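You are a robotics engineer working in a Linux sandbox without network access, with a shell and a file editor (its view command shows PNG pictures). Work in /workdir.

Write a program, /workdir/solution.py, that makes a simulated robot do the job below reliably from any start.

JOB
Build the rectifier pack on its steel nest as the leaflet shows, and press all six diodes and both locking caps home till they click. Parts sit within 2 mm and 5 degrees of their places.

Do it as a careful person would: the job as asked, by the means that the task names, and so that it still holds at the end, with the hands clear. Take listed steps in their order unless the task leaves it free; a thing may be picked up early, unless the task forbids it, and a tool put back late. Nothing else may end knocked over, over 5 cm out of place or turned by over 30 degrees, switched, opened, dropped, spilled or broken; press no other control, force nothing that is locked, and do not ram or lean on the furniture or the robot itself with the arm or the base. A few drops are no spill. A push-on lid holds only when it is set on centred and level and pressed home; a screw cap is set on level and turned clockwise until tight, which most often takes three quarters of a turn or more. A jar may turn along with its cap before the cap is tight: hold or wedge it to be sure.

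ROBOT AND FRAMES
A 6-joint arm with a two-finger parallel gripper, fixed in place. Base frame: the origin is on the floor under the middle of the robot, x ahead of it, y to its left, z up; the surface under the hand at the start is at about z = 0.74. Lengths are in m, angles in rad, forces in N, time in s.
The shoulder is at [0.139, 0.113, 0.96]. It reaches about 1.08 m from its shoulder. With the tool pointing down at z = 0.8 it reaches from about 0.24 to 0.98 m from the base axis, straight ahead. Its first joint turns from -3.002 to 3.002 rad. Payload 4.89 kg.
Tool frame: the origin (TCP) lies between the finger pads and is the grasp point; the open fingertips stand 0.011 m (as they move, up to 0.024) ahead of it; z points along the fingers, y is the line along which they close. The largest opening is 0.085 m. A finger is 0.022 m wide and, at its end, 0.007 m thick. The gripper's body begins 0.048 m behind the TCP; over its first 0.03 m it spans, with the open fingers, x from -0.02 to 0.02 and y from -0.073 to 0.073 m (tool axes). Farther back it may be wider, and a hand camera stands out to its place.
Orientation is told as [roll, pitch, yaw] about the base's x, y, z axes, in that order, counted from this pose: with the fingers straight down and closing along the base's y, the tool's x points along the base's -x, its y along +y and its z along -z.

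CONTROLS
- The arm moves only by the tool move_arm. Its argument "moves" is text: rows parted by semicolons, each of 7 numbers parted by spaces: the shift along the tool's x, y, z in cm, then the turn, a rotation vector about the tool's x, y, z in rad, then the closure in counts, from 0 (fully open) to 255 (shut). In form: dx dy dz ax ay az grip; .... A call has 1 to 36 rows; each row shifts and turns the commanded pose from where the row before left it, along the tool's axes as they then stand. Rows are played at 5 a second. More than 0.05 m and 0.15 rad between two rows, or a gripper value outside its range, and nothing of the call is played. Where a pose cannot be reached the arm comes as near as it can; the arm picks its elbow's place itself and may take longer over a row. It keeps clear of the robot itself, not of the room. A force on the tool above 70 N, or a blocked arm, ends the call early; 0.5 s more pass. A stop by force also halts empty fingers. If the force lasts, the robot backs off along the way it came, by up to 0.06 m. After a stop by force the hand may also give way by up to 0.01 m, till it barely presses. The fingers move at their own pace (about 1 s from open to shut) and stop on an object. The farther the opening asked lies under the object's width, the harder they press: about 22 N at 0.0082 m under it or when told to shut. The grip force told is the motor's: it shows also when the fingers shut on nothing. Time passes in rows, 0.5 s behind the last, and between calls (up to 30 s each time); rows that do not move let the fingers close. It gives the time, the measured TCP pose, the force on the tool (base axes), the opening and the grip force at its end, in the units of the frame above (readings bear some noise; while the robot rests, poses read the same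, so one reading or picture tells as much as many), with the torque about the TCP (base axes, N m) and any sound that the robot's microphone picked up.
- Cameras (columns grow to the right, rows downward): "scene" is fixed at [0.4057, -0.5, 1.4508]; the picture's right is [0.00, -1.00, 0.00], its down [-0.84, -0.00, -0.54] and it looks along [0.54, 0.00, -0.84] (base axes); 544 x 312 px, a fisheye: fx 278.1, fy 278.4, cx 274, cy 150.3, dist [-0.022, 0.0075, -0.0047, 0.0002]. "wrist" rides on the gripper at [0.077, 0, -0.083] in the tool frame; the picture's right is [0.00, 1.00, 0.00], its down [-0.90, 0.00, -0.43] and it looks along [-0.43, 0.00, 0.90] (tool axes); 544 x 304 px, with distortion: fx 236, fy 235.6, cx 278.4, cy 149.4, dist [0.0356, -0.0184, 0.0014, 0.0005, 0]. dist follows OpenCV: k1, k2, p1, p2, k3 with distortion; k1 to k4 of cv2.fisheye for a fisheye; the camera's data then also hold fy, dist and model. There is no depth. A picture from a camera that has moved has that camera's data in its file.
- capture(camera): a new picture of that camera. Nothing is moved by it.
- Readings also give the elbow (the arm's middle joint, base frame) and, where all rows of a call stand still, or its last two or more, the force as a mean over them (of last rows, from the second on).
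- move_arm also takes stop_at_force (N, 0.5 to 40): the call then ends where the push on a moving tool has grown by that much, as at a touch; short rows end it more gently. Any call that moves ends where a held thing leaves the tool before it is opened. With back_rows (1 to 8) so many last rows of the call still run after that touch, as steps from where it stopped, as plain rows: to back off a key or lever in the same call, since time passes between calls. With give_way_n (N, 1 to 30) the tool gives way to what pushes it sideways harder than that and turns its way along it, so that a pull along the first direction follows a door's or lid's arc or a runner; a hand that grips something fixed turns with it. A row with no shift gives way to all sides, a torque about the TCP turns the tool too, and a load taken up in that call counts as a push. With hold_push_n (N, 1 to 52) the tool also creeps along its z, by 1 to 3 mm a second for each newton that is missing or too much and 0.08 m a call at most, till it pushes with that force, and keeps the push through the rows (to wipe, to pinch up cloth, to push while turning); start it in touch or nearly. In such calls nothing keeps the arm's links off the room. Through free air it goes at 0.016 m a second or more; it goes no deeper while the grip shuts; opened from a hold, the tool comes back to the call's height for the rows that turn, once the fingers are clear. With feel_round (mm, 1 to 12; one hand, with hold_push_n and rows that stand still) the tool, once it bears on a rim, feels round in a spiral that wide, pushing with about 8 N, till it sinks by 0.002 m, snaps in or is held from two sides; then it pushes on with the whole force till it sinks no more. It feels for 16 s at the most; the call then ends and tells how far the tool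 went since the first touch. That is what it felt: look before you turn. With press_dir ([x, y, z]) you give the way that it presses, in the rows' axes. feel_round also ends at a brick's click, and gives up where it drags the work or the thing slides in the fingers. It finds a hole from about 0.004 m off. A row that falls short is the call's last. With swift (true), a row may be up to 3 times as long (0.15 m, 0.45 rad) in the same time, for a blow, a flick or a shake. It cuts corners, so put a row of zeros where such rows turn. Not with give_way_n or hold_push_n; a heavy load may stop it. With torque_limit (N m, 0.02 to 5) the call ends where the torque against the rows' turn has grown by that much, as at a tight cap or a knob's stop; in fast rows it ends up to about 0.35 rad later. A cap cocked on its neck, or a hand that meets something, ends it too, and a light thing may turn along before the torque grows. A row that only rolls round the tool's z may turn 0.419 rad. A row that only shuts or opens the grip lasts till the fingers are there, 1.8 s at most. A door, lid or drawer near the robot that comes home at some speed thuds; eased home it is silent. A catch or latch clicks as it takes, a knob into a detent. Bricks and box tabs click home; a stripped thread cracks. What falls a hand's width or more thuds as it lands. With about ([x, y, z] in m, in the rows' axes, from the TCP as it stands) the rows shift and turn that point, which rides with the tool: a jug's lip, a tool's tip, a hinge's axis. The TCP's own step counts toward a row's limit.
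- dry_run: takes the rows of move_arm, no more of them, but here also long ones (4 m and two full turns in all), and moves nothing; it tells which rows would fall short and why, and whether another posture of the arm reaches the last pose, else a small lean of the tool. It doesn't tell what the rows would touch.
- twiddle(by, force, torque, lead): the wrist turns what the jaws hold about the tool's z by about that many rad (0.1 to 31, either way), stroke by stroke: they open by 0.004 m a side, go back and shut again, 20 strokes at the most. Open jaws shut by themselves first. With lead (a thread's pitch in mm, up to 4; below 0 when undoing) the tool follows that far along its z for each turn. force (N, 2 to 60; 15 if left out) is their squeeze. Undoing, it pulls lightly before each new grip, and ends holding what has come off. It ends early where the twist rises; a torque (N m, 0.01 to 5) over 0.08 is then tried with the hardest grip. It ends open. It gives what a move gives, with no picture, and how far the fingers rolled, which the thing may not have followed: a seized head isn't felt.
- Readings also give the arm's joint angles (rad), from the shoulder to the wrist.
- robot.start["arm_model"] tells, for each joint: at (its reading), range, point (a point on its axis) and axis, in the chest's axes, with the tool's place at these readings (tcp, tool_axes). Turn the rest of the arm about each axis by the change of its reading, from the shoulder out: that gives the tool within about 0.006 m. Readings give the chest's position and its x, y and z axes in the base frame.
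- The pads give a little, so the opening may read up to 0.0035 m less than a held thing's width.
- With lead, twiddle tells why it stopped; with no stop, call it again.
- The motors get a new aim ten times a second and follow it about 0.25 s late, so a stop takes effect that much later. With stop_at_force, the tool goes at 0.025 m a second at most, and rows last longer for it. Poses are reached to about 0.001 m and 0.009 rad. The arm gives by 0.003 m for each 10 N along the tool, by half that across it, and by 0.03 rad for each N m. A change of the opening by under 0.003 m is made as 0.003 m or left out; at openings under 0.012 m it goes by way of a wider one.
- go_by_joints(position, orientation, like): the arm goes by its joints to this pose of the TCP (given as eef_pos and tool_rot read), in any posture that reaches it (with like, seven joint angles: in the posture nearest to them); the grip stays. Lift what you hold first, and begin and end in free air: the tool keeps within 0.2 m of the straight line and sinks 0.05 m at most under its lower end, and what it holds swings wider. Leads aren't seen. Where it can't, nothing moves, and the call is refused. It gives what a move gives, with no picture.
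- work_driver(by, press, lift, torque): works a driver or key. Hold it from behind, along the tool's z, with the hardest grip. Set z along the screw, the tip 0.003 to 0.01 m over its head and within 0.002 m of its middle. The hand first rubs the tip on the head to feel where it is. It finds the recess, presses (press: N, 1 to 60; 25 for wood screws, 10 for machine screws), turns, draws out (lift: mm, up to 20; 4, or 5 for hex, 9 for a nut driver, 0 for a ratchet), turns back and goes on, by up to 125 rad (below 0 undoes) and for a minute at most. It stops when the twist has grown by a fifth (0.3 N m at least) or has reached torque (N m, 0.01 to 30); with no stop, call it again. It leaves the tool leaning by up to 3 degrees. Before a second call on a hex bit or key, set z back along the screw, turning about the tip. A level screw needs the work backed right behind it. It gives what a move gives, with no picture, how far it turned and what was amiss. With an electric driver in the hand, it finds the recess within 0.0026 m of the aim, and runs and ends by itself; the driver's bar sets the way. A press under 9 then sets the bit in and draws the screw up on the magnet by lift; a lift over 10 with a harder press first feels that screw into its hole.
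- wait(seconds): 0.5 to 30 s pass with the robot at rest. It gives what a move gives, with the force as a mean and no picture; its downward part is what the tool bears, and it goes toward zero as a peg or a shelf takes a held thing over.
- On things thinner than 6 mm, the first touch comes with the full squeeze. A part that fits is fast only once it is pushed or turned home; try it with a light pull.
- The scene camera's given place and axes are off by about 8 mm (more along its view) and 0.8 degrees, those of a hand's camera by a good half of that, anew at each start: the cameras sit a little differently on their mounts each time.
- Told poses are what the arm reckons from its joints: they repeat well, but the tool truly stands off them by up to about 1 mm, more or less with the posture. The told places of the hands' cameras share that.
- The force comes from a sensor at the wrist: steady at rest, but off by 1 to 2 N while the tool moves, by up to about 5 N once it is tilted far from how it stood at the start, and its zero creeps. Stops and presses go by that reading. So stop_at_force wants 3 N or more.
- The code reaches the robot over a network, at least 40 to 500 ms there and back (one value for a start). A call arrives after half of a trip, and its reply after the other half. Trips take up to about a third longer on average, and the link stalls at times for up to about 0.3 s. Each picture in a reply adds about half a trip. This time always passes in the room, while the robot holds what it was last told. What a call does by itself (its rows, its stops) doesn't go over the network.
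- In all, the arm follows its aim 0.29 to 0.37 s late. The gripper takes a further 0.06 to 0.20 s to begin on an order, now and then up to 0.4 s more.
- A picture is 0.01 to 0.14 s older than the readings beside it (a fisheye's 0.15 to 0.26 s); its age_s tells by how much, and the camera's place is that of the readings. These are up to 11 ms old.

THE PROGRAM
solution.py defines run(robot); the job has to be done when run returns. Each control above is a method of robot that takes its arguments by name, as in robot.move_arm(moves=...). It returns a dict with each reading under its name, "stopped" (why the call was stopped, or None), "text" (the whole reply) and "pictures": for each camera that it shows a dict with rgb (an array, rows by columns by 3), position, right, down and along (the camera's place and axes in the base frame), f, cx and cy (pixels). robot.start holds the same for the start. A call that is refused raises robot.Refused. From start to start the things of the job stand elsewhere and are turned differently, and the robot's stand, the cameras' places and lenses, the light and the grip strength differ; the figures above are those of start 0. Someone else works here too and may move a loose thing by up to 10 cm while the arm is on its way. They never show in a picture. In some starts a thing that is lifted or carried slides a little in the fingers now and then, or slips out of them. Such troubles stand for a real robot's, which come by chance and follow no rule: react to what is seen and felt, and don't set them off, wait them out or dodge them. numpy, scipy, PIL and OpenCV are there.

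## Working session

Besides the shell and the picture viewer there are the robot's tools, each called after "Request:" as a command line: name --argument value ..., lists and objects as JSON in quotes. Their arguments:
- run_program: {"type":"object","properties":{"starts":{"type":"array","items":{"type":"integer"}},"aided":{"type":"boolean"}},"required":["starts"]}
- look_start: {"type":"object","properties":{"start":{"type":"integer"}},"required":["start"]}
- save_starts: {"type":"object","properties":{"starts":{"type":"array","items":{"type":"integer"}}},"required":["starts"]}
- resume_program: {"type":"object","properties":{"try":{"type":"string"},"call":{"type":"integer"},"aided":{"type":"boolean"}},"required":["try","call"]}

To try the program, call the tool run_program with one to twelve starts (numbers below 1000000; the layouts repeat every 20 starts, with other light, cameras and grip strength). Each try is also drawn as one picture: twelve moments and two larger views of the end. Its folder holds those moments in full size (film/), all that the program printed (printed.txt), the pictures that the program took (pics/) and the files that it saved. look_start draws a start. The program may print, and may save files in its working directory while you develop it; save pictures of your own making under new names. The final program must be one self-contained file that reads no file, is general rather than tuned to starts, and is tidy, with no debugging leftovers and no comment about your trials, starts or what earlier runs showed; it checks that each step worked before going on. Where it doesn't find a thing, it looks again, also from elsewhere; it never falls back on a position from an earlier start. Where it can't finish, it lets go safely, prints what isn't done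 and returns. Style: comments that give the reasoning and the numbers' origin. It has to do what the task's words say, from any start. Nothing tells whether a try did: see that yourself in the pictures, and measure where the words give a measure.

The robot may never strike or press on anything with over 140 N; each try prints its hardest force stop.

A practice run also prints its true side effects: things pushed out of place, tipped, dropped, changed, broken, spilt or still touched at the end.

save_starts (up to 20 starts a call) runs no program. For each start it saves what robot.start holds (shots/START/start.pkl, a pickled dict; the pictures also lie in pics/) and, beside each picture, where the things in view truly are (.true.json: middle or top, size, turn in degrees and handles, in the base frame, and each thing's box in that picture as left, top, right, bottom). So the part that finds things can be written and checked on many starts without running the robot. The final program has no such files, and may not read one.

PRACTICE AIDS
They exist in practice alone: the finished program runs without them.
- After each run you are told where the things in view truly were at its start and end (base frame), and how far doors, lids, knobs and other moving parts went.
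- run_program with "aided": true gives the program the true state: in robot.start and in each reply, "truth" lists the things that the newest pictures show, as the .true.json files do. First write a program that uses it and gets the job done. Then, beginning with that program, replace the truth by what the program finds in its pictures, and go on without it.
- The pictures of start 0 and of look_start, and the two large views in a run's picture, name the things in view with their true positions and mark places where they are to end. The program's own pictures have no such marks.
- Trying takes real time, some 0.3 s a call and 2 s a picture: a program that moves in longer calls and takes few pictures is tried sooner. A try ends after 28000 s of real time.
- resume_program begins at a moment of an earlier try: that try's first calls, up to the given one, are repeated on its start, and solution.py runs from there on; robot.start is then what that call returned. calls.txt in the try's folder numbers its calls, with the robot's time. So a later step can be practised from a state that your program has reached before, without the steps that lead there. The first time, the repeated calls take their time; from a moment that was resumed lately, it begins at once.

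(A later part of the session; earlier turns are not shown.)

```bash
cd /workdir; cat runs/010_start8/log.txt | head -200; ls runs/010_start8
```

```text
[1] move _run_code/survey/find_nest/move/play  tips  gap 85.2 F [ 0.1  0.4 -0.5]  
[2] move _run_code/survey/find_nest/move/play  tips  gap 85.2 F [-0.1 -0.4 -0.1]  
[3] pic 0 odule_as_main/_run_code/survey/find_nest
[4] move _run_code/survey/find_nest/move/play  tips  gap 85.2 F [-0.6 -0.1 -0.1]  
[5] pic 1 odule_as_main/_run_code/survey/find_nest
[6] move e_as_main/_run_code/survey/move/play  tips [ 48.1 219.2 224.6] gap 85.2 F [-0.2 -0.2 -0.1]  
[7] pic 2 _run_module_as_main/_run_code/survey
[8] move e_as_main/_run_code/survey/move/play  tips [  48.3 -121.2  224.3] gap 85.2 F [-0.7  0.9 -0.3]  
[9] pic 3 _run_module_as_main/_run_code/survey
[10] move in/_run_code/survey/travel/move/play  tips [ 39.8  -0.1 120.4] gap 85.2 F [-0.6 -0.3 -0.6]  
[11] pic 4 _run_module_as_main/_run_code/survey
[12] move in/_run_code/survey/travel/move/play  tips [24.3 -0.6 76.3] gap 85.2 F [0.3 0.3 0.1]  
[13] pic 5 _run_module_as_main/_run_code/survey
[14] move s_main/_run_code/survey/open_to/play  tips [23.1 -2.1 61.7] gap 9.6 F [0.1 0.1 0.2]  
[15] move in/_run_code/survey/travel/move/play  tips [-0.4 -0.5 22.1] gap 9.6 F [0.1 0.3 0.1]  
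[16] move e_as_main/_run_code/survey/feel/play {'stop_at_force': 4} tips [-0.4 -0.4 15.7] gap 9.6 F [-0.2  0.2  1.1] stopped in row 10: the force on the tool changed by as much as was asked; the commanded pose now lies on the row's line, as far along as the tool got 
   found large heat sink 0.97 [-142.5  144.3    0. ] yaw -8.4 z [0. 0. 1.]
   found lead frame 0.92 [ 33.5 167.8   0. ] yaw 18.5 z [0. 0. 1.]
   found small heat sink 0.96 [-111.9  -39.     0. ] yaw 85.2 z [0. 0. 1.]
   found black diode 0.64 [-136.6   26.9    6.3] yaw 93.3 z [-0.06  1.    0.  ]
   found black diode 0.62 [  92.7 -316.8    6.3] yaw 142.4 z [-0.79  0.61  0.  ]
   found black diode 0.68 [ 116.2 -141.8    6.3] yaw -138.0 z [-0.74 -0.67  0.  ]
   found red diode 0.78 [   9.2 -255.5    6.3] yaw -179.9 z [-1. -0.  0.]
   found red diode 0.76 [  78.4 -103.1    6.3] yaw -133.4 z [-0.69 -0.73  0.  ]
   found red diode 0.63 [123.8 -42.9   6.3] yaw -30.3 z [ 0.86 -0.5   0.  ]
   found locking cap 0.73 [-171.3 -280.     7. ] yaw -22.7 z [ 0.92 -0.39  0.  ]
   found locking cap 0.61 [-145.2  180.4    0. ] yaw -0.1 z [0. 0. 1.]
   found locking cap 0.86 [-110.3 -124.     0. ] yaw -0.1 z [0. 0. 1.]
   found large heat sink 0.61 [-142.1  143.7    0. ] yaw 0.4 z [0. 0. 1.]
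   found lead frame 0.94 [ 33.8 167.4   0. ] yaw 18.8 z [0. 0. 1.]
   found small heat sink 0.66 [-111.3  -38.8    0. ] yaw 85.6 z [0. 0. 1.]
   found black diode 0.62 [ 117.3 -141.1    6.3] yaw -139.3 z [-0.76 -0.65  0.  ]
   found red diode 0.80 [  80.3 -106.4    6.3] yaw -158.6 z [-0.93 -0.37  0.  ]
   found red diode 0.74 [124.4 -41.6   6.3] yaw -31.8 z [ 0.85 -0.53  0.  ]
   found locking cap 0.76 [-105.7 -114.     7. ] yaw -109.1 z [-0.33 -0.94  0.  ]
   found large heat sink 0.60 [-142.4  144.3    0. ] yaw -0.0 z [0. 0. 1.]
   found lead frame 0.94 [ 33.6 168.2   0. ] yaw 18.6 z [0. 0. 1.]
   found small heat sink 0.68 [-111.7  -38.9    0. ] yaw 85.1 z [0. 0. 1.]
   found black diode 0.74 [-133.    31.5    6.3] yaw 174.6 z [-1.    0.09  0.  ]
   found black diode 0.69 [  92.5 -317.8    6.3] yaw 135.7 z [-0.72  0.7   0.  ]
   found black diode 0.76 [ 116.8 -142.2    6.3] yaw -139.7 z [-0.76 -0.65  0.  ]
   found red diode 0.74 [-133.    31.5    6.3] yaw 174.6 z [-1.    0.09  0.  ]
   found red diode 0.94 [   9.2 -256.1    6.3] yaw 176.2 z [-1.    0.07  0.  ]
   found red diode 0.86 [  79.9 -105.3    6.3] yaw -149.5 z [-0.86 -0.51  0.  ]
   found red diode 0.80 [124.  -43.    6.3] yaw -26.5 z [ 0.89 -0.45  0.  ]
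   found locking cap 0.85 [-113.1 -121.1    0. ] yaw -0.1 z [0. 0. 1.]
   grip [-100.6  128.3   23.7] yaw -110.9 z [ 0.  0. -1.] open 51.3 cost 0.22
[17] move fetch/pick/approach/travel/move/play  tips [-100.9  128.5   61.9] gap 9.6 F [ 0.  -0.4  0.2]  
[18] move ode/fetch/pick/approach/open_to/play  tips [-100.8  128.4   65.7] gap 52.1 F [ 0.  -0.3  0.2]  
[19] pic 6 le_as_main/_run_code/fetch/pick/approach
   found large heat sink 0.84 [-141.8  144.     0. ] yaw -8.4 z [0. 0. 1.]
   grip [-97.4 137.5  23.7] yaw -98.4 z [ 0.  0. -1.] open 51.3 cost 0.00
[20] move _main/_run_code/fetch/pick/move/play  tips [-97.7 137.5  32.9] gap 52.1 F [ 0.  -0.1  0.4]  
[21] move _main/_run_code/fetch/pick/feel/play {'stop_at_force': 5} tips [-97.4 137.2   3.2] gap 52.1 F [-0.5  0.4  0.8]  
[22] move in/_run_code/fetch/pick/open_to/play  tips [-97.5 137.2   1.5] gap 40.1 F [-0.4  0.6  0.5]  
[23] move _main/_run_code/fetch/pick/move/play  tips [-97.7 137.1  62.2] gap 40.1 F [ 0.  -0.3 -1.4]  
[24] move _main/_run_code/put/travel/move/play  tips [45.2 -0.7 33.9] gap 40.1 F [-0.1  0.  -0.1]  
[25] pic 7 _run_module_as_main/_run_code/put
   held large heat sink moved [ 0.55 -0.42 -0.62] [0.1 0.2 0.1] agree 0.80 like 0.00
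   refit steel nest [-0.4 -0.7  0. ] yaw -0.0 z [0. 0. 1.] agree 0.45
[26] move dule_as_main/_run_code/put/move/play  tips [44.2 -0.5 30.9] gap 40.1 F [-0.2  0.5  0. ]  
[27] pic 8 _run_module_as_main/_run_code/put
[28] move dule_as_main/_run_code/put/feel/play {'stop_at_force': 8} tips [44.5 -0.4 17. ] gap 40.1 F [-0.1  0.1  1.7]  
[29] pic 9 _run_module_as_main/_run_code/put
left 0.27385383624689563 [ 0.59  0.01  0.27 -0.86  1.34  0.46]
[30] move e_as_main/_run_code/put/open_to/play  tips [44.6 -0.2 17. ] gap 46.1 F [ 0.  -0.1  0. ]  
[31] move dule_as_main/_run_code/put/move/play  tips [44.3 -0.2 62.3] gap 46.1 F [-0.4 -0.1  0.1]  
[32] move /_run_code/look_at_pack/open_to/play  tips [44.3 -0.2 59.6] gap 4.3 F [-0.3 -0.2 -0.1]  
[33] move n_code/look_at_pack/travel/move/play  tips [49.4  0.2 60.5] gap 4.3 F [-0.6  0.   0. ]  
[34] pic 10 un_module_as_main/_run_code/look_at_pack
   refit large heat sink [ 0.1 -0.5 16. ] yaw 0.2 z [0. 0. 1.] agree 0.74
   grip [ 106.5 -150.5   25.6] yaw -138.0 z [ 0.  0. -1.] open 23.6 cost 0.00
[35] move fetch/pick/approach/travel/move/play  tips [ 107.2 -150.4   62.5] gap 4.3 F [-0.4  0.7  0. ]  
[36] move ode/fetch/pick/approach/open_to/play  tips [ 107.2 -150.4   62.7] gap 23.3 F [-0.4  0.9 -0.1]  
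[37] pic 11 le_as_main/_run_code/fetch/pick/approach
   found black diode 0.86 [ 117.  -142.2    6.3] yaw -136.6 z [-0.73 -0.69  0.  ]
   grip [ 107.5 -151.2   25.6] yaw -136.6 z [ 0.  0. -1.] open 23.6 cost 0.00
[38] move _main/_run_code/fetch/pick/move/play  tips [ 107.1 -151.4   32. ] gap 23.3 F [-0.1  0.3  0.7]  
[39] move _main/_run_code/fetch/pick/feel/play {'stop_at_force': 5} tips [ 107.7 -151.1    2.2] gap 23.3 F [0.  0.4 0.4]  
[40] move in/_run_code/fetch/pick/open_to/play  tips [ 107.7 -151.1    1.9] gap 12.5 F [-0.2  0.4  0.4]  
[41] move _main/_run_code/fetch/pick/move/play  tips [ 108.  -151.    62.2] gap 12.5 F [-0.2 -0.2 -0.4]  
[42] pic 12 _run_module_as_main/_run_code/fetch
   held black diode moved [-0.97 -0.12  0.01] [ 0.  -0.8  0. ] agree 0.59 like 0.59
[43] move code/fetch/set_down/travel/move/play  tips [-17.5 129.7  18.1] gap 12.5 F [ 0.3 -0.2 -2.1]  
[44] move n/_run_code/fetch/set_down/feel/play {'stop_at_force': 3} tips [-17.6 129.5  12.1] gap 12.5 F [ 0.6 -0.6 -0.7]  
[45] move run_code/fetch/set_down/open_to/play  tips [-17.7 130.1  11.4] gap 26.9 F [ 0.7  0.  -2.7]  
[46] move n/_run_code/fetch/set_down/move/play  tips [-17.4 129.9  42.3] gap 26.9 F [ 0.9 -0.6 -3.4]  
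   grip [-19.8 139.6  33.8] yaw -75.1 z [ 0.  0. -1.] open 22.0 cost 0.00
[47] move fetch/pick/approach/travel/move/play  tips [-19.7 139.6  61.8] gap 26.9 F [-0.1  0.6  0.2]  
[48] move ode/fetch/pick/approach/open_to/play  tips [-19.8 139.6  61.5] gap 21.6 F [-0.1  0.6  0.1]  
[49] pic 13 le_as_main/_run_code/fetch/pick/approach
   found black diode 0.88 [-136.4   26.7    6.3] yaw 93.2 z [-0.06  1.    0.  ]
   grip [-137.1   39.7   25.6] yaw 93.2 z [ 0.  0. -1.] open 23.6 cost 0.00
[50] move fetch/pick/approach/travel/move/play  tips [-136.4   39.6   61.4] gap 21.6 F [0.1 0.5 0.3]  
[51] move ode/fetch/pick/approach/open_to/play  tips [-136.4   39.6   61.6] gap 24.7 F [0.2 0.3 0.3]  
[52] pic 14 le_as_main/_run_code/fetch/pick/approach
   found black diode 0.79 [-19.  141.2   0. ] yaw -0.1 z [0. 0. 1.]
   found black diode 0.86 [-136.2   27.1    6.3] yaw 91.8 z [-0.03  1.    0.  ]
   grip [-136.6   40.1   25.6] yaw 91.8 z [ 0.  0. -1.] open 23.6 cost 0.00
[53] move _main/_run_code/fetch/pick/move/play  tips [-136.7   40.9   31.7] gap 24.7 F [0.  0.5 0.8]  
[54] move _main/_run_code/fetch/pick/feel/play {'stop_at_force': 5} tips [-136.2   40.7    1.9] gap 24.7 F [-0.7 -0.1  0.6]  
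[55] move in/_run_code/fetch/pick/open_to/play  tips [-136.2   40.7    1.5] gap 12.5 F [-0.5  0.1  0.5]  
[56] move _main/_run_code/fetch/pick/move/play  tips [-136.7   40.7   61.6] gap 12.5 F [-0.3  0.4 -0.3]  
[57] pic 15 _run_module_as_main/_run_code/fetch
   held black diode moved [-0.53 -0.12  0.  ] [-0.  -1.3 -0. ] agree 0.61 like 0.57
[58] move code/fetch/set_down/travel/move/play  tips [-88.   49.7  18.5] gap 12.5 F [ 0.8 -0.5 -2.6]  
[59] move n/_run_code/fetch/set_down/feel/play {'stop_at_force': 3} tips [-88.1  49.5  12.2] gap 12.5 F [ 0.5 -0.5 -2.3]  
[60] move run_code/fetch/set_down/open_to/play  tips [-88.3  50.   12.5] gap 26.9 F [ 0.5 -0.4 -2.2]  
[61] move n/_run_code/fetch/set_down/move/play  tips [-88.1  50.2  42.4] gap 26.9 F [ 0.7 -0.4 -3.8]  
   grip [-90.4  60.1  33.8] yaw -75.1 z [ 0.  0. -1.] open 22.0 cost 0.00
[62] move fetch/pick/approach/travel/move/play  tips [-89.9  60.2  62. ] gap 26.9 F [ 0.1  0.7 -0.2]  
[63] move ode/fetch/pick/approach/open_to/play  tips [-89.9  60.2  61.7] gap 21.6 F [ 0.   0.5 -0.4]  
[64] pic 16 le_as_main/_run_code/fetch/pick/approach
   found black diode 0.81 [-91.  62.   0.] yaw -0.1 z [0. 0. 1.]
   found black diode 0.73 [-19.5 142.4   0. ] yaw -0.1 z [0. 0. 1.]
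   grip [-91.   62.   33.8] yaw -75.1 z [ 0.  0. -1.] open 22.0 cost 0.00
[65] move _main/_run_code/fetch/pick/move/play  tips [-91.1  61.9  39.4] gap 21.6 F [-0.3  0.5  0.8]  
[66] move _main/_run_code/fetch/pick/feel/play {'stop_at_force': 5} tips [-91.   61.8   9.8] gap 21.6 F [ 0.  -0.3  0.4]  
[67] move in/_run_code/fetch/pick/open_to/play  tips [-91.   61.7   9.6] gap 11.5 F [-0.2 -0.1  0.6]  
[68] move _main/_run_code/fetch/pick/move/play  tips [-91.   61.8  61.8] gap 11.5 F [-0.5  0.  -0.7]  
[69] move _main/_run_code/put/travel/move/play  tips [51.7 -0.2 43.6] gap 11.5 F [-0.3  0.3  0.6]  
[70] pic 17 _run_module_as_main/_run_code/put
   held black diode moved [ 1.25 -0.14  0.05] [-0.6  4.1  0. ] agree 0.53 like 0.76
   refit large heat sink [-0.  -0.6 16. ] yaw 0.1 z [0. 0. 1.] agree 0.77
[71] move dule_as_main/_run_code/put/move/play  tips [52.6 -0.1 33.5] gap 11.5 F [-0.6  0.3  0.2]  
[72] pic 18 _run_module_as_main/_run_code/put
[73] move dule_as_main/_run_code/put/feel/play {'stop_at_force': 8} tips [53.  -0.4 30.3] gap 11.5 F [-0.2 -0.1  0.8] stopped in row 8: the force on the tool changed by as much as was asked; the commanded pose now lies on the row's line, as far along as the tool got 
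[74] pic 19 _run_module_as_main/_run_code/put
left 2.5996597559618806 [ 0.08 -0.08  2.6  -2.   -0.   -1.39]
[75] move e_as_main/_run_code/put/open_to/play  tips [53.  -0.4 30.7] gap 16.8 F [-0.3  0.4  1.5]  
[76] move dule_as_main/_run_code/put/move/play  tips [53.  -0.5 61.3] gap 16.8 F [-0.5  0.3  0.1]  
[77] move /_run_code/look_at_pack/open_to/play  tips [53.  -0.5 61.3] gap 5.5 F [-0.2  0.2 -0.2]  
[78] move n_code/look_at_pack/travel/move/play  tips [49.5 -0.1 59.8] gap 5.5 F [-0.6 -0.1 -0.3]  
[79] pic 20 un_module_as_main/_run_code/look_at_pack
[80] move as_main/_run_code/press/open_to/play  tips [49.6 -0.2 59.7] gap 5.5 F [-0.8  0.  -0.3]  
[81] move ain/_run_code/press/travel/move/play  tips [52.1 -0.7 42.7] gap 5.5 F [-0.2 -0.3 -0.1]  
[82] move le_as_main/_run_code/press/feel/play {'stop_at_force': 4} tips [52.  -0.5 32.8] gap 1.7 F [-0.4 -0.2  1. ] stopped in row 15: the force on the tool changed by as much as was asked; the commanded pose now lies on the row's line, as far along as the tool got 
press 1.6849422304936468 [-0.4 -0.2  1. ]
[83] move le_as_main/_run_code/press/feel/play {'stop_at_force': 40} tips [52.2 -0.5 32.7] gap 1.2 F [-0.9  0.3  4.9]  
press 1.5849422304936578 [-0.9  0.3  4.9]
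[84] move le_as_main/_run_code/press/feel/play {'stop_at_force': 40} tips [52.2 -0.6 32.6] gap 1.2 F [-2.2  0.1  8.7]  
press 1.4849422304936688 [-2.2  0.1  8.7]
[85] move le_as_main/_run_code/press/feel/play {'stop_at_force': 40} tips [52.3 -0.6 32.6] gap 1.2 F [-3.2  0.3 12.6]  
press 1.4849422304936688 [-3.2  0.3 12.6]
[86] move le_as_main/_run_code/press/feel/play {'stop_at_force': 40} tips [52.5 -0.8 32.4] gap 1.2 F [-4.1  0.3 16. ]  
press 1.2849422304936908 [-4.1  0.3 16. ]
[87] move le_as_main/_run_code/press/feel/play {'stop_at_force': 40} tips [52.1 -0.7 31.4] gap 1.2 F [-5.6  0.7 18.3]  ['heard: snap']
press 0.28494223049368994 [-5.6  0.7 18.3]
[88] move le_as_main/_run_code/press/feel/play {'stop_at_force': 40} tips [52.1 -0.7 31.4] gap 1.2 F [-6.7  0.9 22.4]  
press 0.28494223049368994 [-6.7  0.9 22.4]
[89] move le_as_main/_run_code/press/feel/play {'stop_at_force': 40} tips [52.3 -0.6 31.3] gap 1.2 F [-7.9  0.9 26.2]  
press 0.18494223049370095 [-7.9  0.9 26.2]
[90] move le_as_main/_run_code/press/feel/play {'stop_at_force': 40} tips [52.3 -0.6 31.3] gap 1.2 F [-10.    1.3  32.1]  
press 0.18494223049370095 [-10.    1.3  32.1]
[91] move le_as_main/_run_code/press/feel/play {'stop_at_force': 40} tips [52.4 -0.6 31.3] gap 1.2 F [-11.3   1.3  35.9]  
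press 0.18494223049370095 [-11.3   1.3  35.9]
[92] move le_as_main/_run_code/press/feel/play {'stop_at_force': 40} tips [52.4 -0.6 31.2] gap 1.2 F [-12.3   1.5  39.8]  
press 0.08494223049371197 [-12.3   1.5  39.8]
[93] move le_as_main/_run_code/press/feel/play {'stop_at_force': 40} tips [52.4 -0.5 31.2] gap 1.2 F [-13.8   1.6  43.9]  
press 0.08494223049371197 [-13.8   1.6  43.9]
[94] move le_as_main/_run_code/press/feel/play {'stop_at_force': 40} tips [52.6 -0.5 31.2] gap 1.2 F [-14.8   1.5  47.5]  
clock: 181.9
eef_pos: [0.8293, 0.0299, 0.7951]
tool_rot: [0.002, -0.005, 0.002]
wrist_force: [-14.8, 1.5, 47.5]
moment: [0.04, 0.27, 0.01]
finger_gap: 0.0012
finger_force: 34.8
joint angles: [-0.136, 0.86, 0.0, 1.25, 2.114, 1.569, -0.138]
elbow: [0.3799, -0.0371, 1.2369]
joints allow a turn about the tool's z of: [3.142, -2.793]
chest position: [-0.0015, -0.0, 0.9599]
chest axes: [[1.0, 0.0, 0.0016], [0.0, 1.0, 0.0], [-0.0016, 0.0, 1.0]]
[95] move le_as_main/_run_code/press/move/play  tips [51.3 -0.5 49.6] gap 1.2 F [ 0.3  0.2 -1.1]  
[96] move /_run_code/look_at_pack/open_to/play  tips [51.4 -0.5 49.6] gap 5.5 F [ 0.   0.3 -0.6]  
[97] move n_code/look_at_pack/travel/move/play  tips [50.5 -0.5 60.2] gap 5.5 F [-0.3 -0.1  0. ]  
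[98] pic 21 un_module_as_main/_run_code/look_at_pack
   grip [-137.4   39.8   25.6] yaw 93.3 z [ 0.  0. -1.] open 23.6 cost 0.00
[99] move fetch/pick/approach/travel/move/play  tips [-137.    40.    61.7] gap 5.5 F [0.3 0.7 0.3]  
[100] move ode/fetch/pick/approach/open_to/play  tips [-137.    40.1   62. ] gap 23.5 F [0.3 0.4 0. ]  
[101] pic 22 le_as_main/_run_code/fetch/pick/approach
   found black diode 0.79 [-19.5 141.5   0. ] yaw -0.1 z [0. 0. 1.]
   found black diode 0.80 [48.3  2.2 22. ] yaw -0.1 z [0. 0. 1.]
   grip [-19.5 141.5  33.8] yaw 89.9 z [ 0.  0. -1.] open 22.0 cost 0.00
[102] move fetch/pick/approach/travel/move/play  tips [-19.1 141.8  62.3] gap 23.5 F [-0.1  0.2  0.1]  
[103] move ode/fetch/pick/approach/open_to/play  tips [-19.1 141.7  62.3] gap 23.5 F [-0.3  0.2  0. ]  
[104] pic 23 le_as_main/_run_code/fetch/pick/approachcalls.txt
film
film.png
log.pkl
log.txt
pics
printed.txt
solution.py
```

```bash
cd /workdir; cat src/10_base.py src/20_shapes.py src/30_arm.py
```

```text
"""Builds the rectifier pack on its steel nest, guided by the wrist camera.

The leaflet's order: large heat sink on the nest's pins, three black diodes in its
pockets, lead frame and small heat sink on its posts, three red diodes in the small
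sink's pockets, two locking caps on the posts.

Poses are 4x4 matrices, lengths in m. Each part is a small wire model whose edges are
fitted to pictures. All pins, posts and diodes have a lead-in of 1.3 mm or more, which
takes up the arm's own 0.7 mm.
"""
import copy
import functools

import cv2
import numpy as np
from scipy.spatial.transform import Rotation

MM = 1e-3
DEG = np.pi / 180
UP = np.array([0.0, 0.0, 1.0])
BENCH_Z = 0.74  # as told; the nest's measured height replaces it


class Trouble(Exception):
    """A step went wrong in a way that a new look and a new attempt may mend."""


def rot(vector):
    return Rotation.from_rotvec(vector).as_matrix()


def rotvec(matrix):
    return Rotation.from_matrix(matrix).as_rotvec()


def pose(position=(0, 0, 0), axes=np.eye(3)):
    T = np.eye(4)
    T[:3, :3], T[:3, 3] = axes, position
    return T


def flat(position, yaw=0.0):
    return pose(position, rot(UP * yaw))


def inv(T):
    return pose(-T[:3, :3].T @ T[:3, 3], T[:3, :3].T)


def apply(T, points):
    return np.asarray(points) @ T[:3, :3].T + T[:3, 3]


def shifted(T, shift):
    return pose(T[:3, 3] + shift, T[:3, :3])


def raised(T, height):
    return shifted(T, UP * height)


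def nudged(T, step):
    """T shifted by step[:3] and turned about its own origin by step[3:], in the outer axes."""
    return pose(T[:3, 3] + step[:3], rot(step[3:]) @ T[:3, :3])


def offset(T, origin):
    """The step that nudges origin to T."""
    return np.r_[T[:3, 3] - origin[:3, 3], rotvec(T[:3, :3] @ origin[:3, :3].T)]


def polar(radius, angle, z=0.0):
    return np.stack(np.broadcast_arrays(radius * np.cos(angle), radius * np.sin(angle), z), -1)


def heading(vector):
    return np.arctan2(vector[1], vector[0])


def wrap(angle):
    return (angle + np.pi) % (2 * np.pi) - np.pi


def unit(vectors):
    return vectors / (np.linalg.norm(vectors, axis=-1, keepdims=True) + 1e-12)


def apart(a, b):
    """Distance in plan view."""
    return float(np.hypot(a[0] - b[0], a[1] - b[1]))


def spaced(first, last, count):
    return first + (last - first) * (np.arange(count) + 0.5) / count


def lattice(*axes):
    return np.stack(np.meshgrid(*axes, indexing="ij"), -1).reshape(-1, len(axes)).astype(float)


def disc(radius):
    return cv2.getStructuringElement(cv2.MORPH_ELLIPSE, (2 * int(radius) + 1,) * 2)


# ---------------------------------------------------------------- the parts' shapes

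class Shape:
    """Edges to look for in pictures, and the solids that hide them or stand in the way.

    Sizes are given in mm and kept in m. An edge point carries its direction and the
    normals of the two faces that meet there: it shows if either faces the camera.
    """

    def __init__(self, name, colour="metal"):
        self.name, self.colour = name, colour
        self.skin = {}  # for each colour, points of the surface with their normals
        self.edges = np.zeros((0, 12))
        self.flanks = np.zeros((0, 5))  # point on the axis, radius, slope: outlines of round things
        self.boxes = np.zeros((0, 7))  # middle, yaw, half sizes
        self.drums = np.zeros((0, 5))  # x, y, foot, top, radius
        self.ring = None  # inner radius, outer radius, half angle, thickness

    def edge(self, points, along, face_a, face_b):
        self.edges = np.vstack([self.edges, np.hstack(np.broadcast_arrays(points * MM, along, face_a, face_b))])

    def line(self, a, b, face_a, face_b, count):
        a, b = np.array(a, float), np.array(b, float)
        self.edge(a + (b - a) * spaced(0, 1, count)[:, None], unit(b - a), face_a, face_b)

    def arc(self, centre, radius, z, half, count, face_a=(0, 1), face_b=(0, 1)):
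        """Faces are given as (outward, upward)."""
        a = spaced(-half, half, count)
        self.edge(centre + polar(radius, a, z), polar(1, a + np.pi / 2),
                  polar(face_a[0], a, face_a[1]), polar(face_b[0], a, face_b[1]))

    def plate(self, inner, outer, half, thick):
        """A ring sector about the origin, its middle on the x axis."""
        self.ring = (inner * MM, outer * MM, half, thick * MM)
        for radius, out, count in ((inner, -1, 50), (outer, 1, 90)):
            self.arc(0, radius, thick, half, count, (0, 1), (out, 0))
            self.arc(0, radius, 0, half, count // 2, (out, 0), (out, 0))
        for side in (-1, 1):
            a, face = side * half, polar(1, side * (half + np.pi / 2))
            self.line(polar(inner, a, thick), polar(outer, a, thick), UP, face, 14)
            self.line(polar(inner, a), polar(outer, a), face, face, 7)

    def fin(self, angle, inner, outer, width, foot, top, outlined=False):
        half = np.array([outer - inner, width, top - foot]) / 2 * MM
        self.boxes = np.vstack([self.boxes, [*polar((inner + outer) / 2, angle, (foot + top) / 2) * MM, angle, *half]])
        if outlined:
            across = polar(width / 2, angle + np.pi / 2)
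            root, end = polar(inner, angle, top), polar(outer, angle, top)
            self.line(root + across, end + across, UP, UP, 3)
            self.line(root - across, end - across, UP, UP, 3)
            self.line(end - across, end + across, UP, UP, 2)

    def turned(self, centre, profile, rims, count=16, along=5):
        """A round thing from its (radius, z) profile; rims lists the corners that show as circles."""
        profile = np.array(profile, float)
        step = np.diff(profile, axis=0)
        faces = unit(np.c_[step[:, 1], -step[:, 0]])
        for i in rims:
            self.arc(centre, *profile[i], np.pi, count, faces[max(i - 1, 0)], faces[min(i, len(faces) - 1)])
        for (radius, z), (grow, rise) in zip(profile, step):
            if rise > 2:
                for t in spaced(0, 1, along):
                    flank = [*(centre + UP * (z + t * rise)) * MM, (radius + t * grow) * MM, grow / rise]
                    self.flanks = np.vstack([self.flanks, flank])
                drum = np.array([*centre[:2], z, z + rise, min(radius, radius + grow)]) * MM
                self.drums = np.vstack([self.drums, drum])

    def paint(self, colour, rings):
        """Rings of surface points, each as (radius, z, outward, upward)."""
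        a = spaced(-np.pi, np.pi, 14)
        self.skin[colour] = np.vstack([np.c_[polar(r, a, z) * MM, polar(out, a, up)] for r, z, out, up in rings])

    def seen_from(self, eye):
        """Points and directions of the edges that show from eye (in the shape's frame)."""
        sight = unit(eye - self.edges[:, :3])
        facing = np.maximum((sight * self.edges[:, 6:9]).sum(1), (sight * self.edges[:, 9:]).sum(1)) > 0.15
        points, along = [self.edges[facing, :3]], [self.edges[facing, 3:6]]
        sight = eye - self.flanks[:, :3]
        reach = np.hypot(sight[:, 0], sight[:, 1]) + 1e-9
        cosine = (self.flanks[:, 3] + self.flanks[:, 4] * sight[:, 2]) / reach
        ok = (abs(cosine) < 0.9) & (reach > 0.25 * abs(sight[:, 2]))
        for side in (-1, 1):
            a = np.arctan2(sight[ok, 1], sight[ok, 0]) + side * np.arccos(cosine[ok])
            points.append(self.flanks[ok, :3] + polar(self.flanks[ok, 3], a))
            along.append(polar(self.flanks[ok, 4], a, 1.0))
        points, along = np.vstack(points), np.vstack(along)
        shown = ~self.hides(points, eye)
        return points[shown], along[shown]

    def on_ring(self, points, grow=0.0):
        inner, outer, half, _ = self.ring
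        radius = np.hypot(points[..., 0], points[..., 1])
        beyond = (abs(np.arctan2(points[..., 1], points[..., 0])) - half) * radius
        return (radius > inner - grow) & (radius < outer + grow) & (beyond < grow)

    def hides(self, points, eye, grow=-0.2 * MM):
        """Which of the points the shape's solids, grown by so much, hide from eye."""
        ray = unit(eye - points) + 1e-12
        start = points + ray * 0.6 * MM
        hidden = np.zeros(len(points), bool)
        for box in self.boxes:
            axes = rot(UP * box[3])
            origin, way = (start - box[:3]) @ axes, ray @ axes
            a, b = (-box[4:] - grow - origin) / way, (box[4:] + grow - origin) / way
            hidden |= np.maximum(np.minimum(a, b).max(1), 0) < np.maximum(a, b).min(1)
        for x, y, foot, top, radius in self.drums:
            a, b = (foot - start[:, 2]) / ray[:, 2], (top - start[:, 2]) / ray[:, 2]
            enter, leave = np.maximum(np.minimum(a, b), 0), np.maximum(a, b)
            origin, way = start[:, :2] - [x, y], ray[:, :2]
            nearest = np.clip(-(origin * way).sum(1) / (way ** 2).sum(1), enter, leave)
            hidden |= (leave > enter) & (np.linalg.norm(origin + way * nearest[:, None], axis=1) < radius + grow)
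        if self.ring:
            for z in np.linspace(0, self.ring[3], 3):
                t = (z - start[:, 2]) / ray[:, 2]
                hidden |= (t > 0) & self.on_ring(start + ray * t[:, None], grow)
        return hidden

    def height(self, points, grow=0.0):
        """Top of the upright shape over points of its plan view; -inf beside it."""
        top = np.full(points.shape[:-1], -np.inf)
        if self.ring:
            top[self.on_ring(points, grow)] = self.ring[3]
        for box in self.boxes:
            local = abs((points - box[:3]) @ rot(UP * box[3]))
            inside = (local[..., 0] < box[4] + grow) & (local[..., 1] < box[5] + grow)
            top[inside] = np.maximum(top[inside], box[2] + box[6])
        for x, y, _, high, radius in self.drums:
            inside = np.hypot(points[..., 0] - x, points[..., 1] - y) < radius + grow
            top[inside] = np.maximum(top[inside], high)
        return top


# All sizes below are measured from close pictures of the parts, to about 0.2 mm.
POSTS = polar(36.0, np.array([-98, 98]) * DEG)
POCKET_ANGLES = np.array([0, -55, 55]) * DEG
LARGE_HOLES = polar(54.0, np.array([-85, 85]) * DEG)
NEST_TOP = 16 * MM


def make_nest():
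    """Origin on the bench under the arc's centre; the arc goes over the wider side, +x."""
    nest = Shape("steel nest")
    x = LARGE_HOLES[0, 0]
    front, back, side = x - 42.9, x + 73.9, 87.4
    corners = np.array([[front, -side, 0], [back, -side, 0], [back, side, 0], [front, side, 0]])
    for a, b in zip(corners, np.roll(corners, -1, 0)):
        along = unit(b - a)
        a, b, face = a + 4 * along, b - 4 * along, np.cross(along, UP)
        nest.line(a + 15.4 * UP, b + 15.4 * UP, UP, face, 40)
        nest.line(a, b, face, face, 16)
    nest.boxes = np.array([[(front + back) / 2, 0, 8, 0, (back - front) / 2, side, 8]]) * MM
    for pin in LARGE_HOLES:
        nest.turned(pin, [(3, 16), (3, 24), (1.5, 28), (0, 28)], [2], along=3)
    for corner in corners:  # bolt heads
        x, y = corner[:2] - 10 * np.sign(corner[:2])
        nest.drums = np.vstack([nest.drums, np.array([x, y, 16, 21.5, 6.5]) * MM])
    return nest


def make_large():
    sink = Shape("large heat sink")
    sink.plate(27, 65, 112 * DEG, 6)
    for hole, post in zip(LARGE_HOLES, POSTS):
        sink.arc(hole, 3.2, 6, np.pi, 16)
        sink.turned(post, [(2.9, 6), (2.9, 25.5), (1.5, 28), (0, 28)], [2], 8, 6)
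    for angle in POCKET_ANGLES:
        sink.arc(polar(52, angle), 6.5, 6, np.pi, 24)
    for angle in (*np.linspace(12, 43, 7), 67, 76, 94, 99.3, 104.6, 110):
        for side in (-1, 1):
            sink.fin(side * angle * DEG, 56, 65, 1.7, 6, 14)
    return sink


def make_frame():
    frame = Shape("lead frame", "blue")
    frame.plate(27, 43, 111 * DEG, 8)
    for hole in POSTS:
        frame.arc(hole, 3.3, 8, np.pi, 16)
    for angle in POCKET_ANGLES + 12 * DEG:  # copper tabs
        frame.fin(angle, 43.5, 49.3, 4, 6, 7.2, outlined=True)
    return frame


def make_small():
    sink = Shape("small heat sink")
    sink.plate(19, 43, 111 * DEG, 6)
    for hole in POSTS:
        sink.arc(hole, 3.3, 6, np.pi, 16)
    for angle in POCKET_ANGLES:
        sink.arc(polar(29, angle), 6.5, 6, np.pi, 24)
    for angle in (21, 25.3, 29.7, 34, 73.3, 76.6, 80):
        for side in (-1, 1):
            sink.fin(side * angle * DEG, 26, 42, 1.5, 6, 14)
    return sink


def make_diode(colour):
    """Origin under the copper base; then the coloured body, then the lead."""
    diode = Shape(colour + " diode", colour)
    diode.turned(np.zeros(3), [(0, 0), (5.1, 0), (6.3, 1.2), (6.3, 7), (5.45, 7), (5.45, 13), (0.6, 13), (0.6, 19)],
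                 [2, 3, 5], 32)
    diode.flanks = diode.flanks[diode.flanks[:, 3] > MM]  # the lead is thinner than the blur
    diode.paint("copper", [(4, 0, 0, -1), (6.3, 1.5, 1, 0), (6.3, 3.8, 1, 0), (6.3, 6, 1, 0)])
    diode.paint(colour, [(5.45, 8.3, 1, 0), (5.45, 10.3, 1, 0), (5.45, 12.3, 1, 0), (4.2, 13, 0, 1)])
    return diode


def make_cap():
    cap = Shape("locking cap", "cream")
    cap.turned(np.zeros(3), [(7, 0), (7, 10.5), (5.5, 12), (0, 12)], [0, 1], 32, 6)
    cap.paint("cream", [(5.5, 0, 0, -1), (7, 1, 1, 0), (7, 4, 1, 0), (7, 7, 1, 0), (7, 10, 1, 0), (4.5, 12, 0, 1)])
    return cap


NEST, LARGE, FRAME, SMALL = make_nest(), make_large(), make_frame(), make_small()
BLACK, RED, CAP = make_diode("black"), make_diode("red"), make_cap()


# ---------------------------------------------------------------- the arm

FINGERS_DOWN = np.diag([-1.0, 1.0, -1.0])
OPENING = 85 * MM
CAMERA_MOUNT = np.array([0.077, 0.0, -0.083])  # as told, in the tool frame
PAD_HALF, PAD_THICK = 11 * MM, 7 * MM


def tip_ahead(gap):
    """How far the fingertips stand ahead of the TCP: they swing on 57 mm links."""
    return np.sqrt((57.15 * MM) ** 2 - (gap / 2 - 5.5 * MM) ** 2) - 32.85 * MM


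def hand_axes(yaw, pitch=0.0):
    """Tool axes; at pitch 0 the fingers point down and the camera looks toward yaw.

    A positive pitch leans the wrist toward yaw and lifts the camera away from the bench.
    """
    return rot(UP * yaw) @ rot([0, pitch, 0]) @ FINGERS_DOWN


def tips_at(point, axes, gap):
    """The tool pose that has the point midway between the fingertips."""
    return pose(point - axes[:, 2] * tip_ahead(gap), axes)


def lean_and_yaw(axes):
    """Splits tool axes into a turn about the vertical and, after it, a lean."""
    across = np.cross(-UP, axes[:, 2])
    lean = unit(across) * np.arctan2(np.linalg.norm(across), -axes[2, 2])
    return lean, heading(-(rot(-lean) @ axes)[:, 0])


class Arm:
    """Turns poses into move_arm rows.

    Rows add to the commanded pose, which the arm follows only to 0.7 mm and which is
    never told. So it is reckoned here (aim) and drawn gently toward the readings.
    """

    def __init__(self, robot):
        self.robot = robot
        self.reading = robot.start
        self.sounds = ""
        self.closure = 0
        self.biases = []
        self.note_bias(robot.start["pictures"]["wrist"])
        self.aim = self.pose
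        model = robot.start["arm_model"]
        point, axis = np.array(model["point"]), np.array(model["axis"])
        self.base = point[0] + robot.start["chest position"]
        self.wrist_side = (point[5] - point[0]) @ axis[1]
        self.forearm_side = (point[4] - point[0]) @ axis[1]
        self.upper_arm = np.linalg.norm(np.cross(point[3] - point[1], axis[1]))
        self.forearm = np.linalg.norm(np.cross(point[4] - point[3], axis[1]))
        self.wrist_link = np.linalg.norm(np.cross(point[6] - point[5], axis[6]))
        self.tool_length = (np.array(model["tcp"]) - point[5]) @ axis[6]
        self.roll_range = model["range"][6][1]

    def note_bias(self, picture):
        """The TCP's readings and the camera's told places differ by a fixed shift; the latter count."""
        told = apply(pose(self.reading["eef_pos"], self.axes), CAMERA_MOUNT)
        self.biases.append(picture["position"] - told)

    @property
    def axes(self):
        return Rotation.from_euler("xyz", self.reading["tool_rot"]).as_matrix() @ FINGERS_DOWN

    @property
    def pose(self):
        return pose(self.reading["eef_pos"] + np.median(self.biases[-9:], 0), self.axes)

    @property
    def gap(self):
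        return self.reading["finger_gap"]

    @property
    def tips(self):
        return apply(self.pose, UP * tip_ahead(self.gap))

    @property
    def force(self):
        return np.array(self.reading["wrist_force"])

    def swing(self, T):
        """The first joint's angle for a tool pose."""
        wrist = T[:3, 3] - self.tool_length * T[:3, 2] - self.base
        return heading(wrist) - np.arcsin(min(1.0, self.wrist_side / np.hypot(*wrist[:2])))

    def links(self, T):
        """Elbow, forearm's end and the two wrist joints for a tool pose; None if out of reach."""
        swing = self.swing(T)
        out, side = polar(1, swing), polar(1, swing + np.pi / 2)
        link = np.cross(T[:3, 2], side)
        wrist = T[:3, 3] - self.tool_length * T[:3, 2]
        bend = wrist - self.wrist_link * unit(link)
        end = bend - side * (self.wrist_side - self.forearm_side)
        x, z = (end - self.base) @ out, end[2] - self.base[2]
        span = np.hypot(x, z)
        roll = np.arctan2(unit(link) @ T[:3, 1], -unit(link) @ T[:3, 0])
        if not 0.22 < span < self.upper_arm + self.forearm - 0.004:
            return None
        if np.linalg.norm(link) < 0.3 or abs(roll) > self.roll_range - 0.01:
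            return None
        rise = np.arctan2(z, x) + np.arccos(
            (self.upper_arm ** 2 + span ** 2 - self.forearm ** 2) / (2 * self.upper_arm * span))
        elbow = self.base + side * self.forearm_side + self.upper_arm * (out * np.cos(rise) + UP * np.sin(rise))
        return elbow, end, bend, wrist

    def between(self, start, goal, step, turn):
        """Poses along a straight way; the yaw goes the way round that the last joint allows."""
        (lean0, yaw0), (lean1, yaw1) = lean_and_yaw(start[:3, :3]), lean_and_yaw(goal[:3, :3])
        swing0, swing1 = self.swing(start), self.swing(goal)
        spin = wrap(yaw1 - swing1) - wrap(yaw0 - swing0) + wrap(swing1 - swing0)
        shift = goal[:3, 3] - start[:3, 3]
        count = int(max(np.linalg.norm(shift) / step, np.hypot(spin, np.linalg.norm(lean1 - lean0)) / turn) + 0.999)
        return [pose(start[:3, 3] + t * shift, rot(lean0 + t * (lean1 - lean0)) @ hand_axes(yaw0 + t * spin))
                for t in np.linspace(0, 1, max(count, 1) + 1)[1:]]

    def play(self, poses, **options):
        """Sends the poses as rows; returns why the arm stopped early, or None."""
        for first in range(0, len(poses), 36):
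            rows, start, last = [], self.aim, self.aim
            for T in poses[first:first + 36]:
                step = inv(last) @ T
                numbers = (*step[:3, 3] * 100, *rotvec(step[:3, :3]))
                rows.append(" ".join(f"{n:.5f}" for n in numbers) + f" {self.closure}")
                last = T
            self.reading = self.robot.move_arm(moves=";".join(rows), **options)
            self.aim = last
            self.sounds += str(self.reading["text"]).lower()
            stopped = self.reading["stopped"]
            if stopped and "row's line" in stopped:  # the command is cut back along the way only
                way = unit(last[:3, 3] - start[:3, 3])
                self.aim = shifted(last, way * (way @ (self.pose[:3, 3] - last[:3, 3])))
            elif stopped:
                self.aim = self.pose
            if stopped:
                return stopped
        return None

    def move(self, *goals, step=0.04, turn=0.14):
        """A move through free air."""
        poses = [self.aim]
        for goal in goals:
            poses += self.between(poses[-1], goal, step, turn)
        stopped = self.play(poses[1:] + poses[-1:])
        if stopped:
            raise Trouble(stopped)
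        error = offset(self.pose, self.aim)
        if np.linalg.norm(error[:3]) > 5 * MM:
            self.aim = self.pose
            raise Trouble("the arm fell short of a pose")
        self.aim = nudged(self.aim, error * (1.0 if np.linalg.norm(error[:3]) > 1.5 * MM else 0.3))

    def feel(self, shift, force, step=MM):
        """A slow straight move that ends at a touch; returns whether it touched."""
        count = int(np.linalg.norm(shift) / step) + 1
        stopped = self.play([shifted(self.aim, shift * (i + 1) / count) for i in range(count)], stop_at_force=force)
        if stopped and "as much as was asked" not in stopped:
            raise Trouble(stopped)
        return bool(stopped)

    def open_to(self, gap):
        closure = int(np.clip(round(255 * (1 - gap / OPENING)), 0, 255))
        if closure != self.closure:
            self.closure = closure
            self.play([self.aim] * 2)
```

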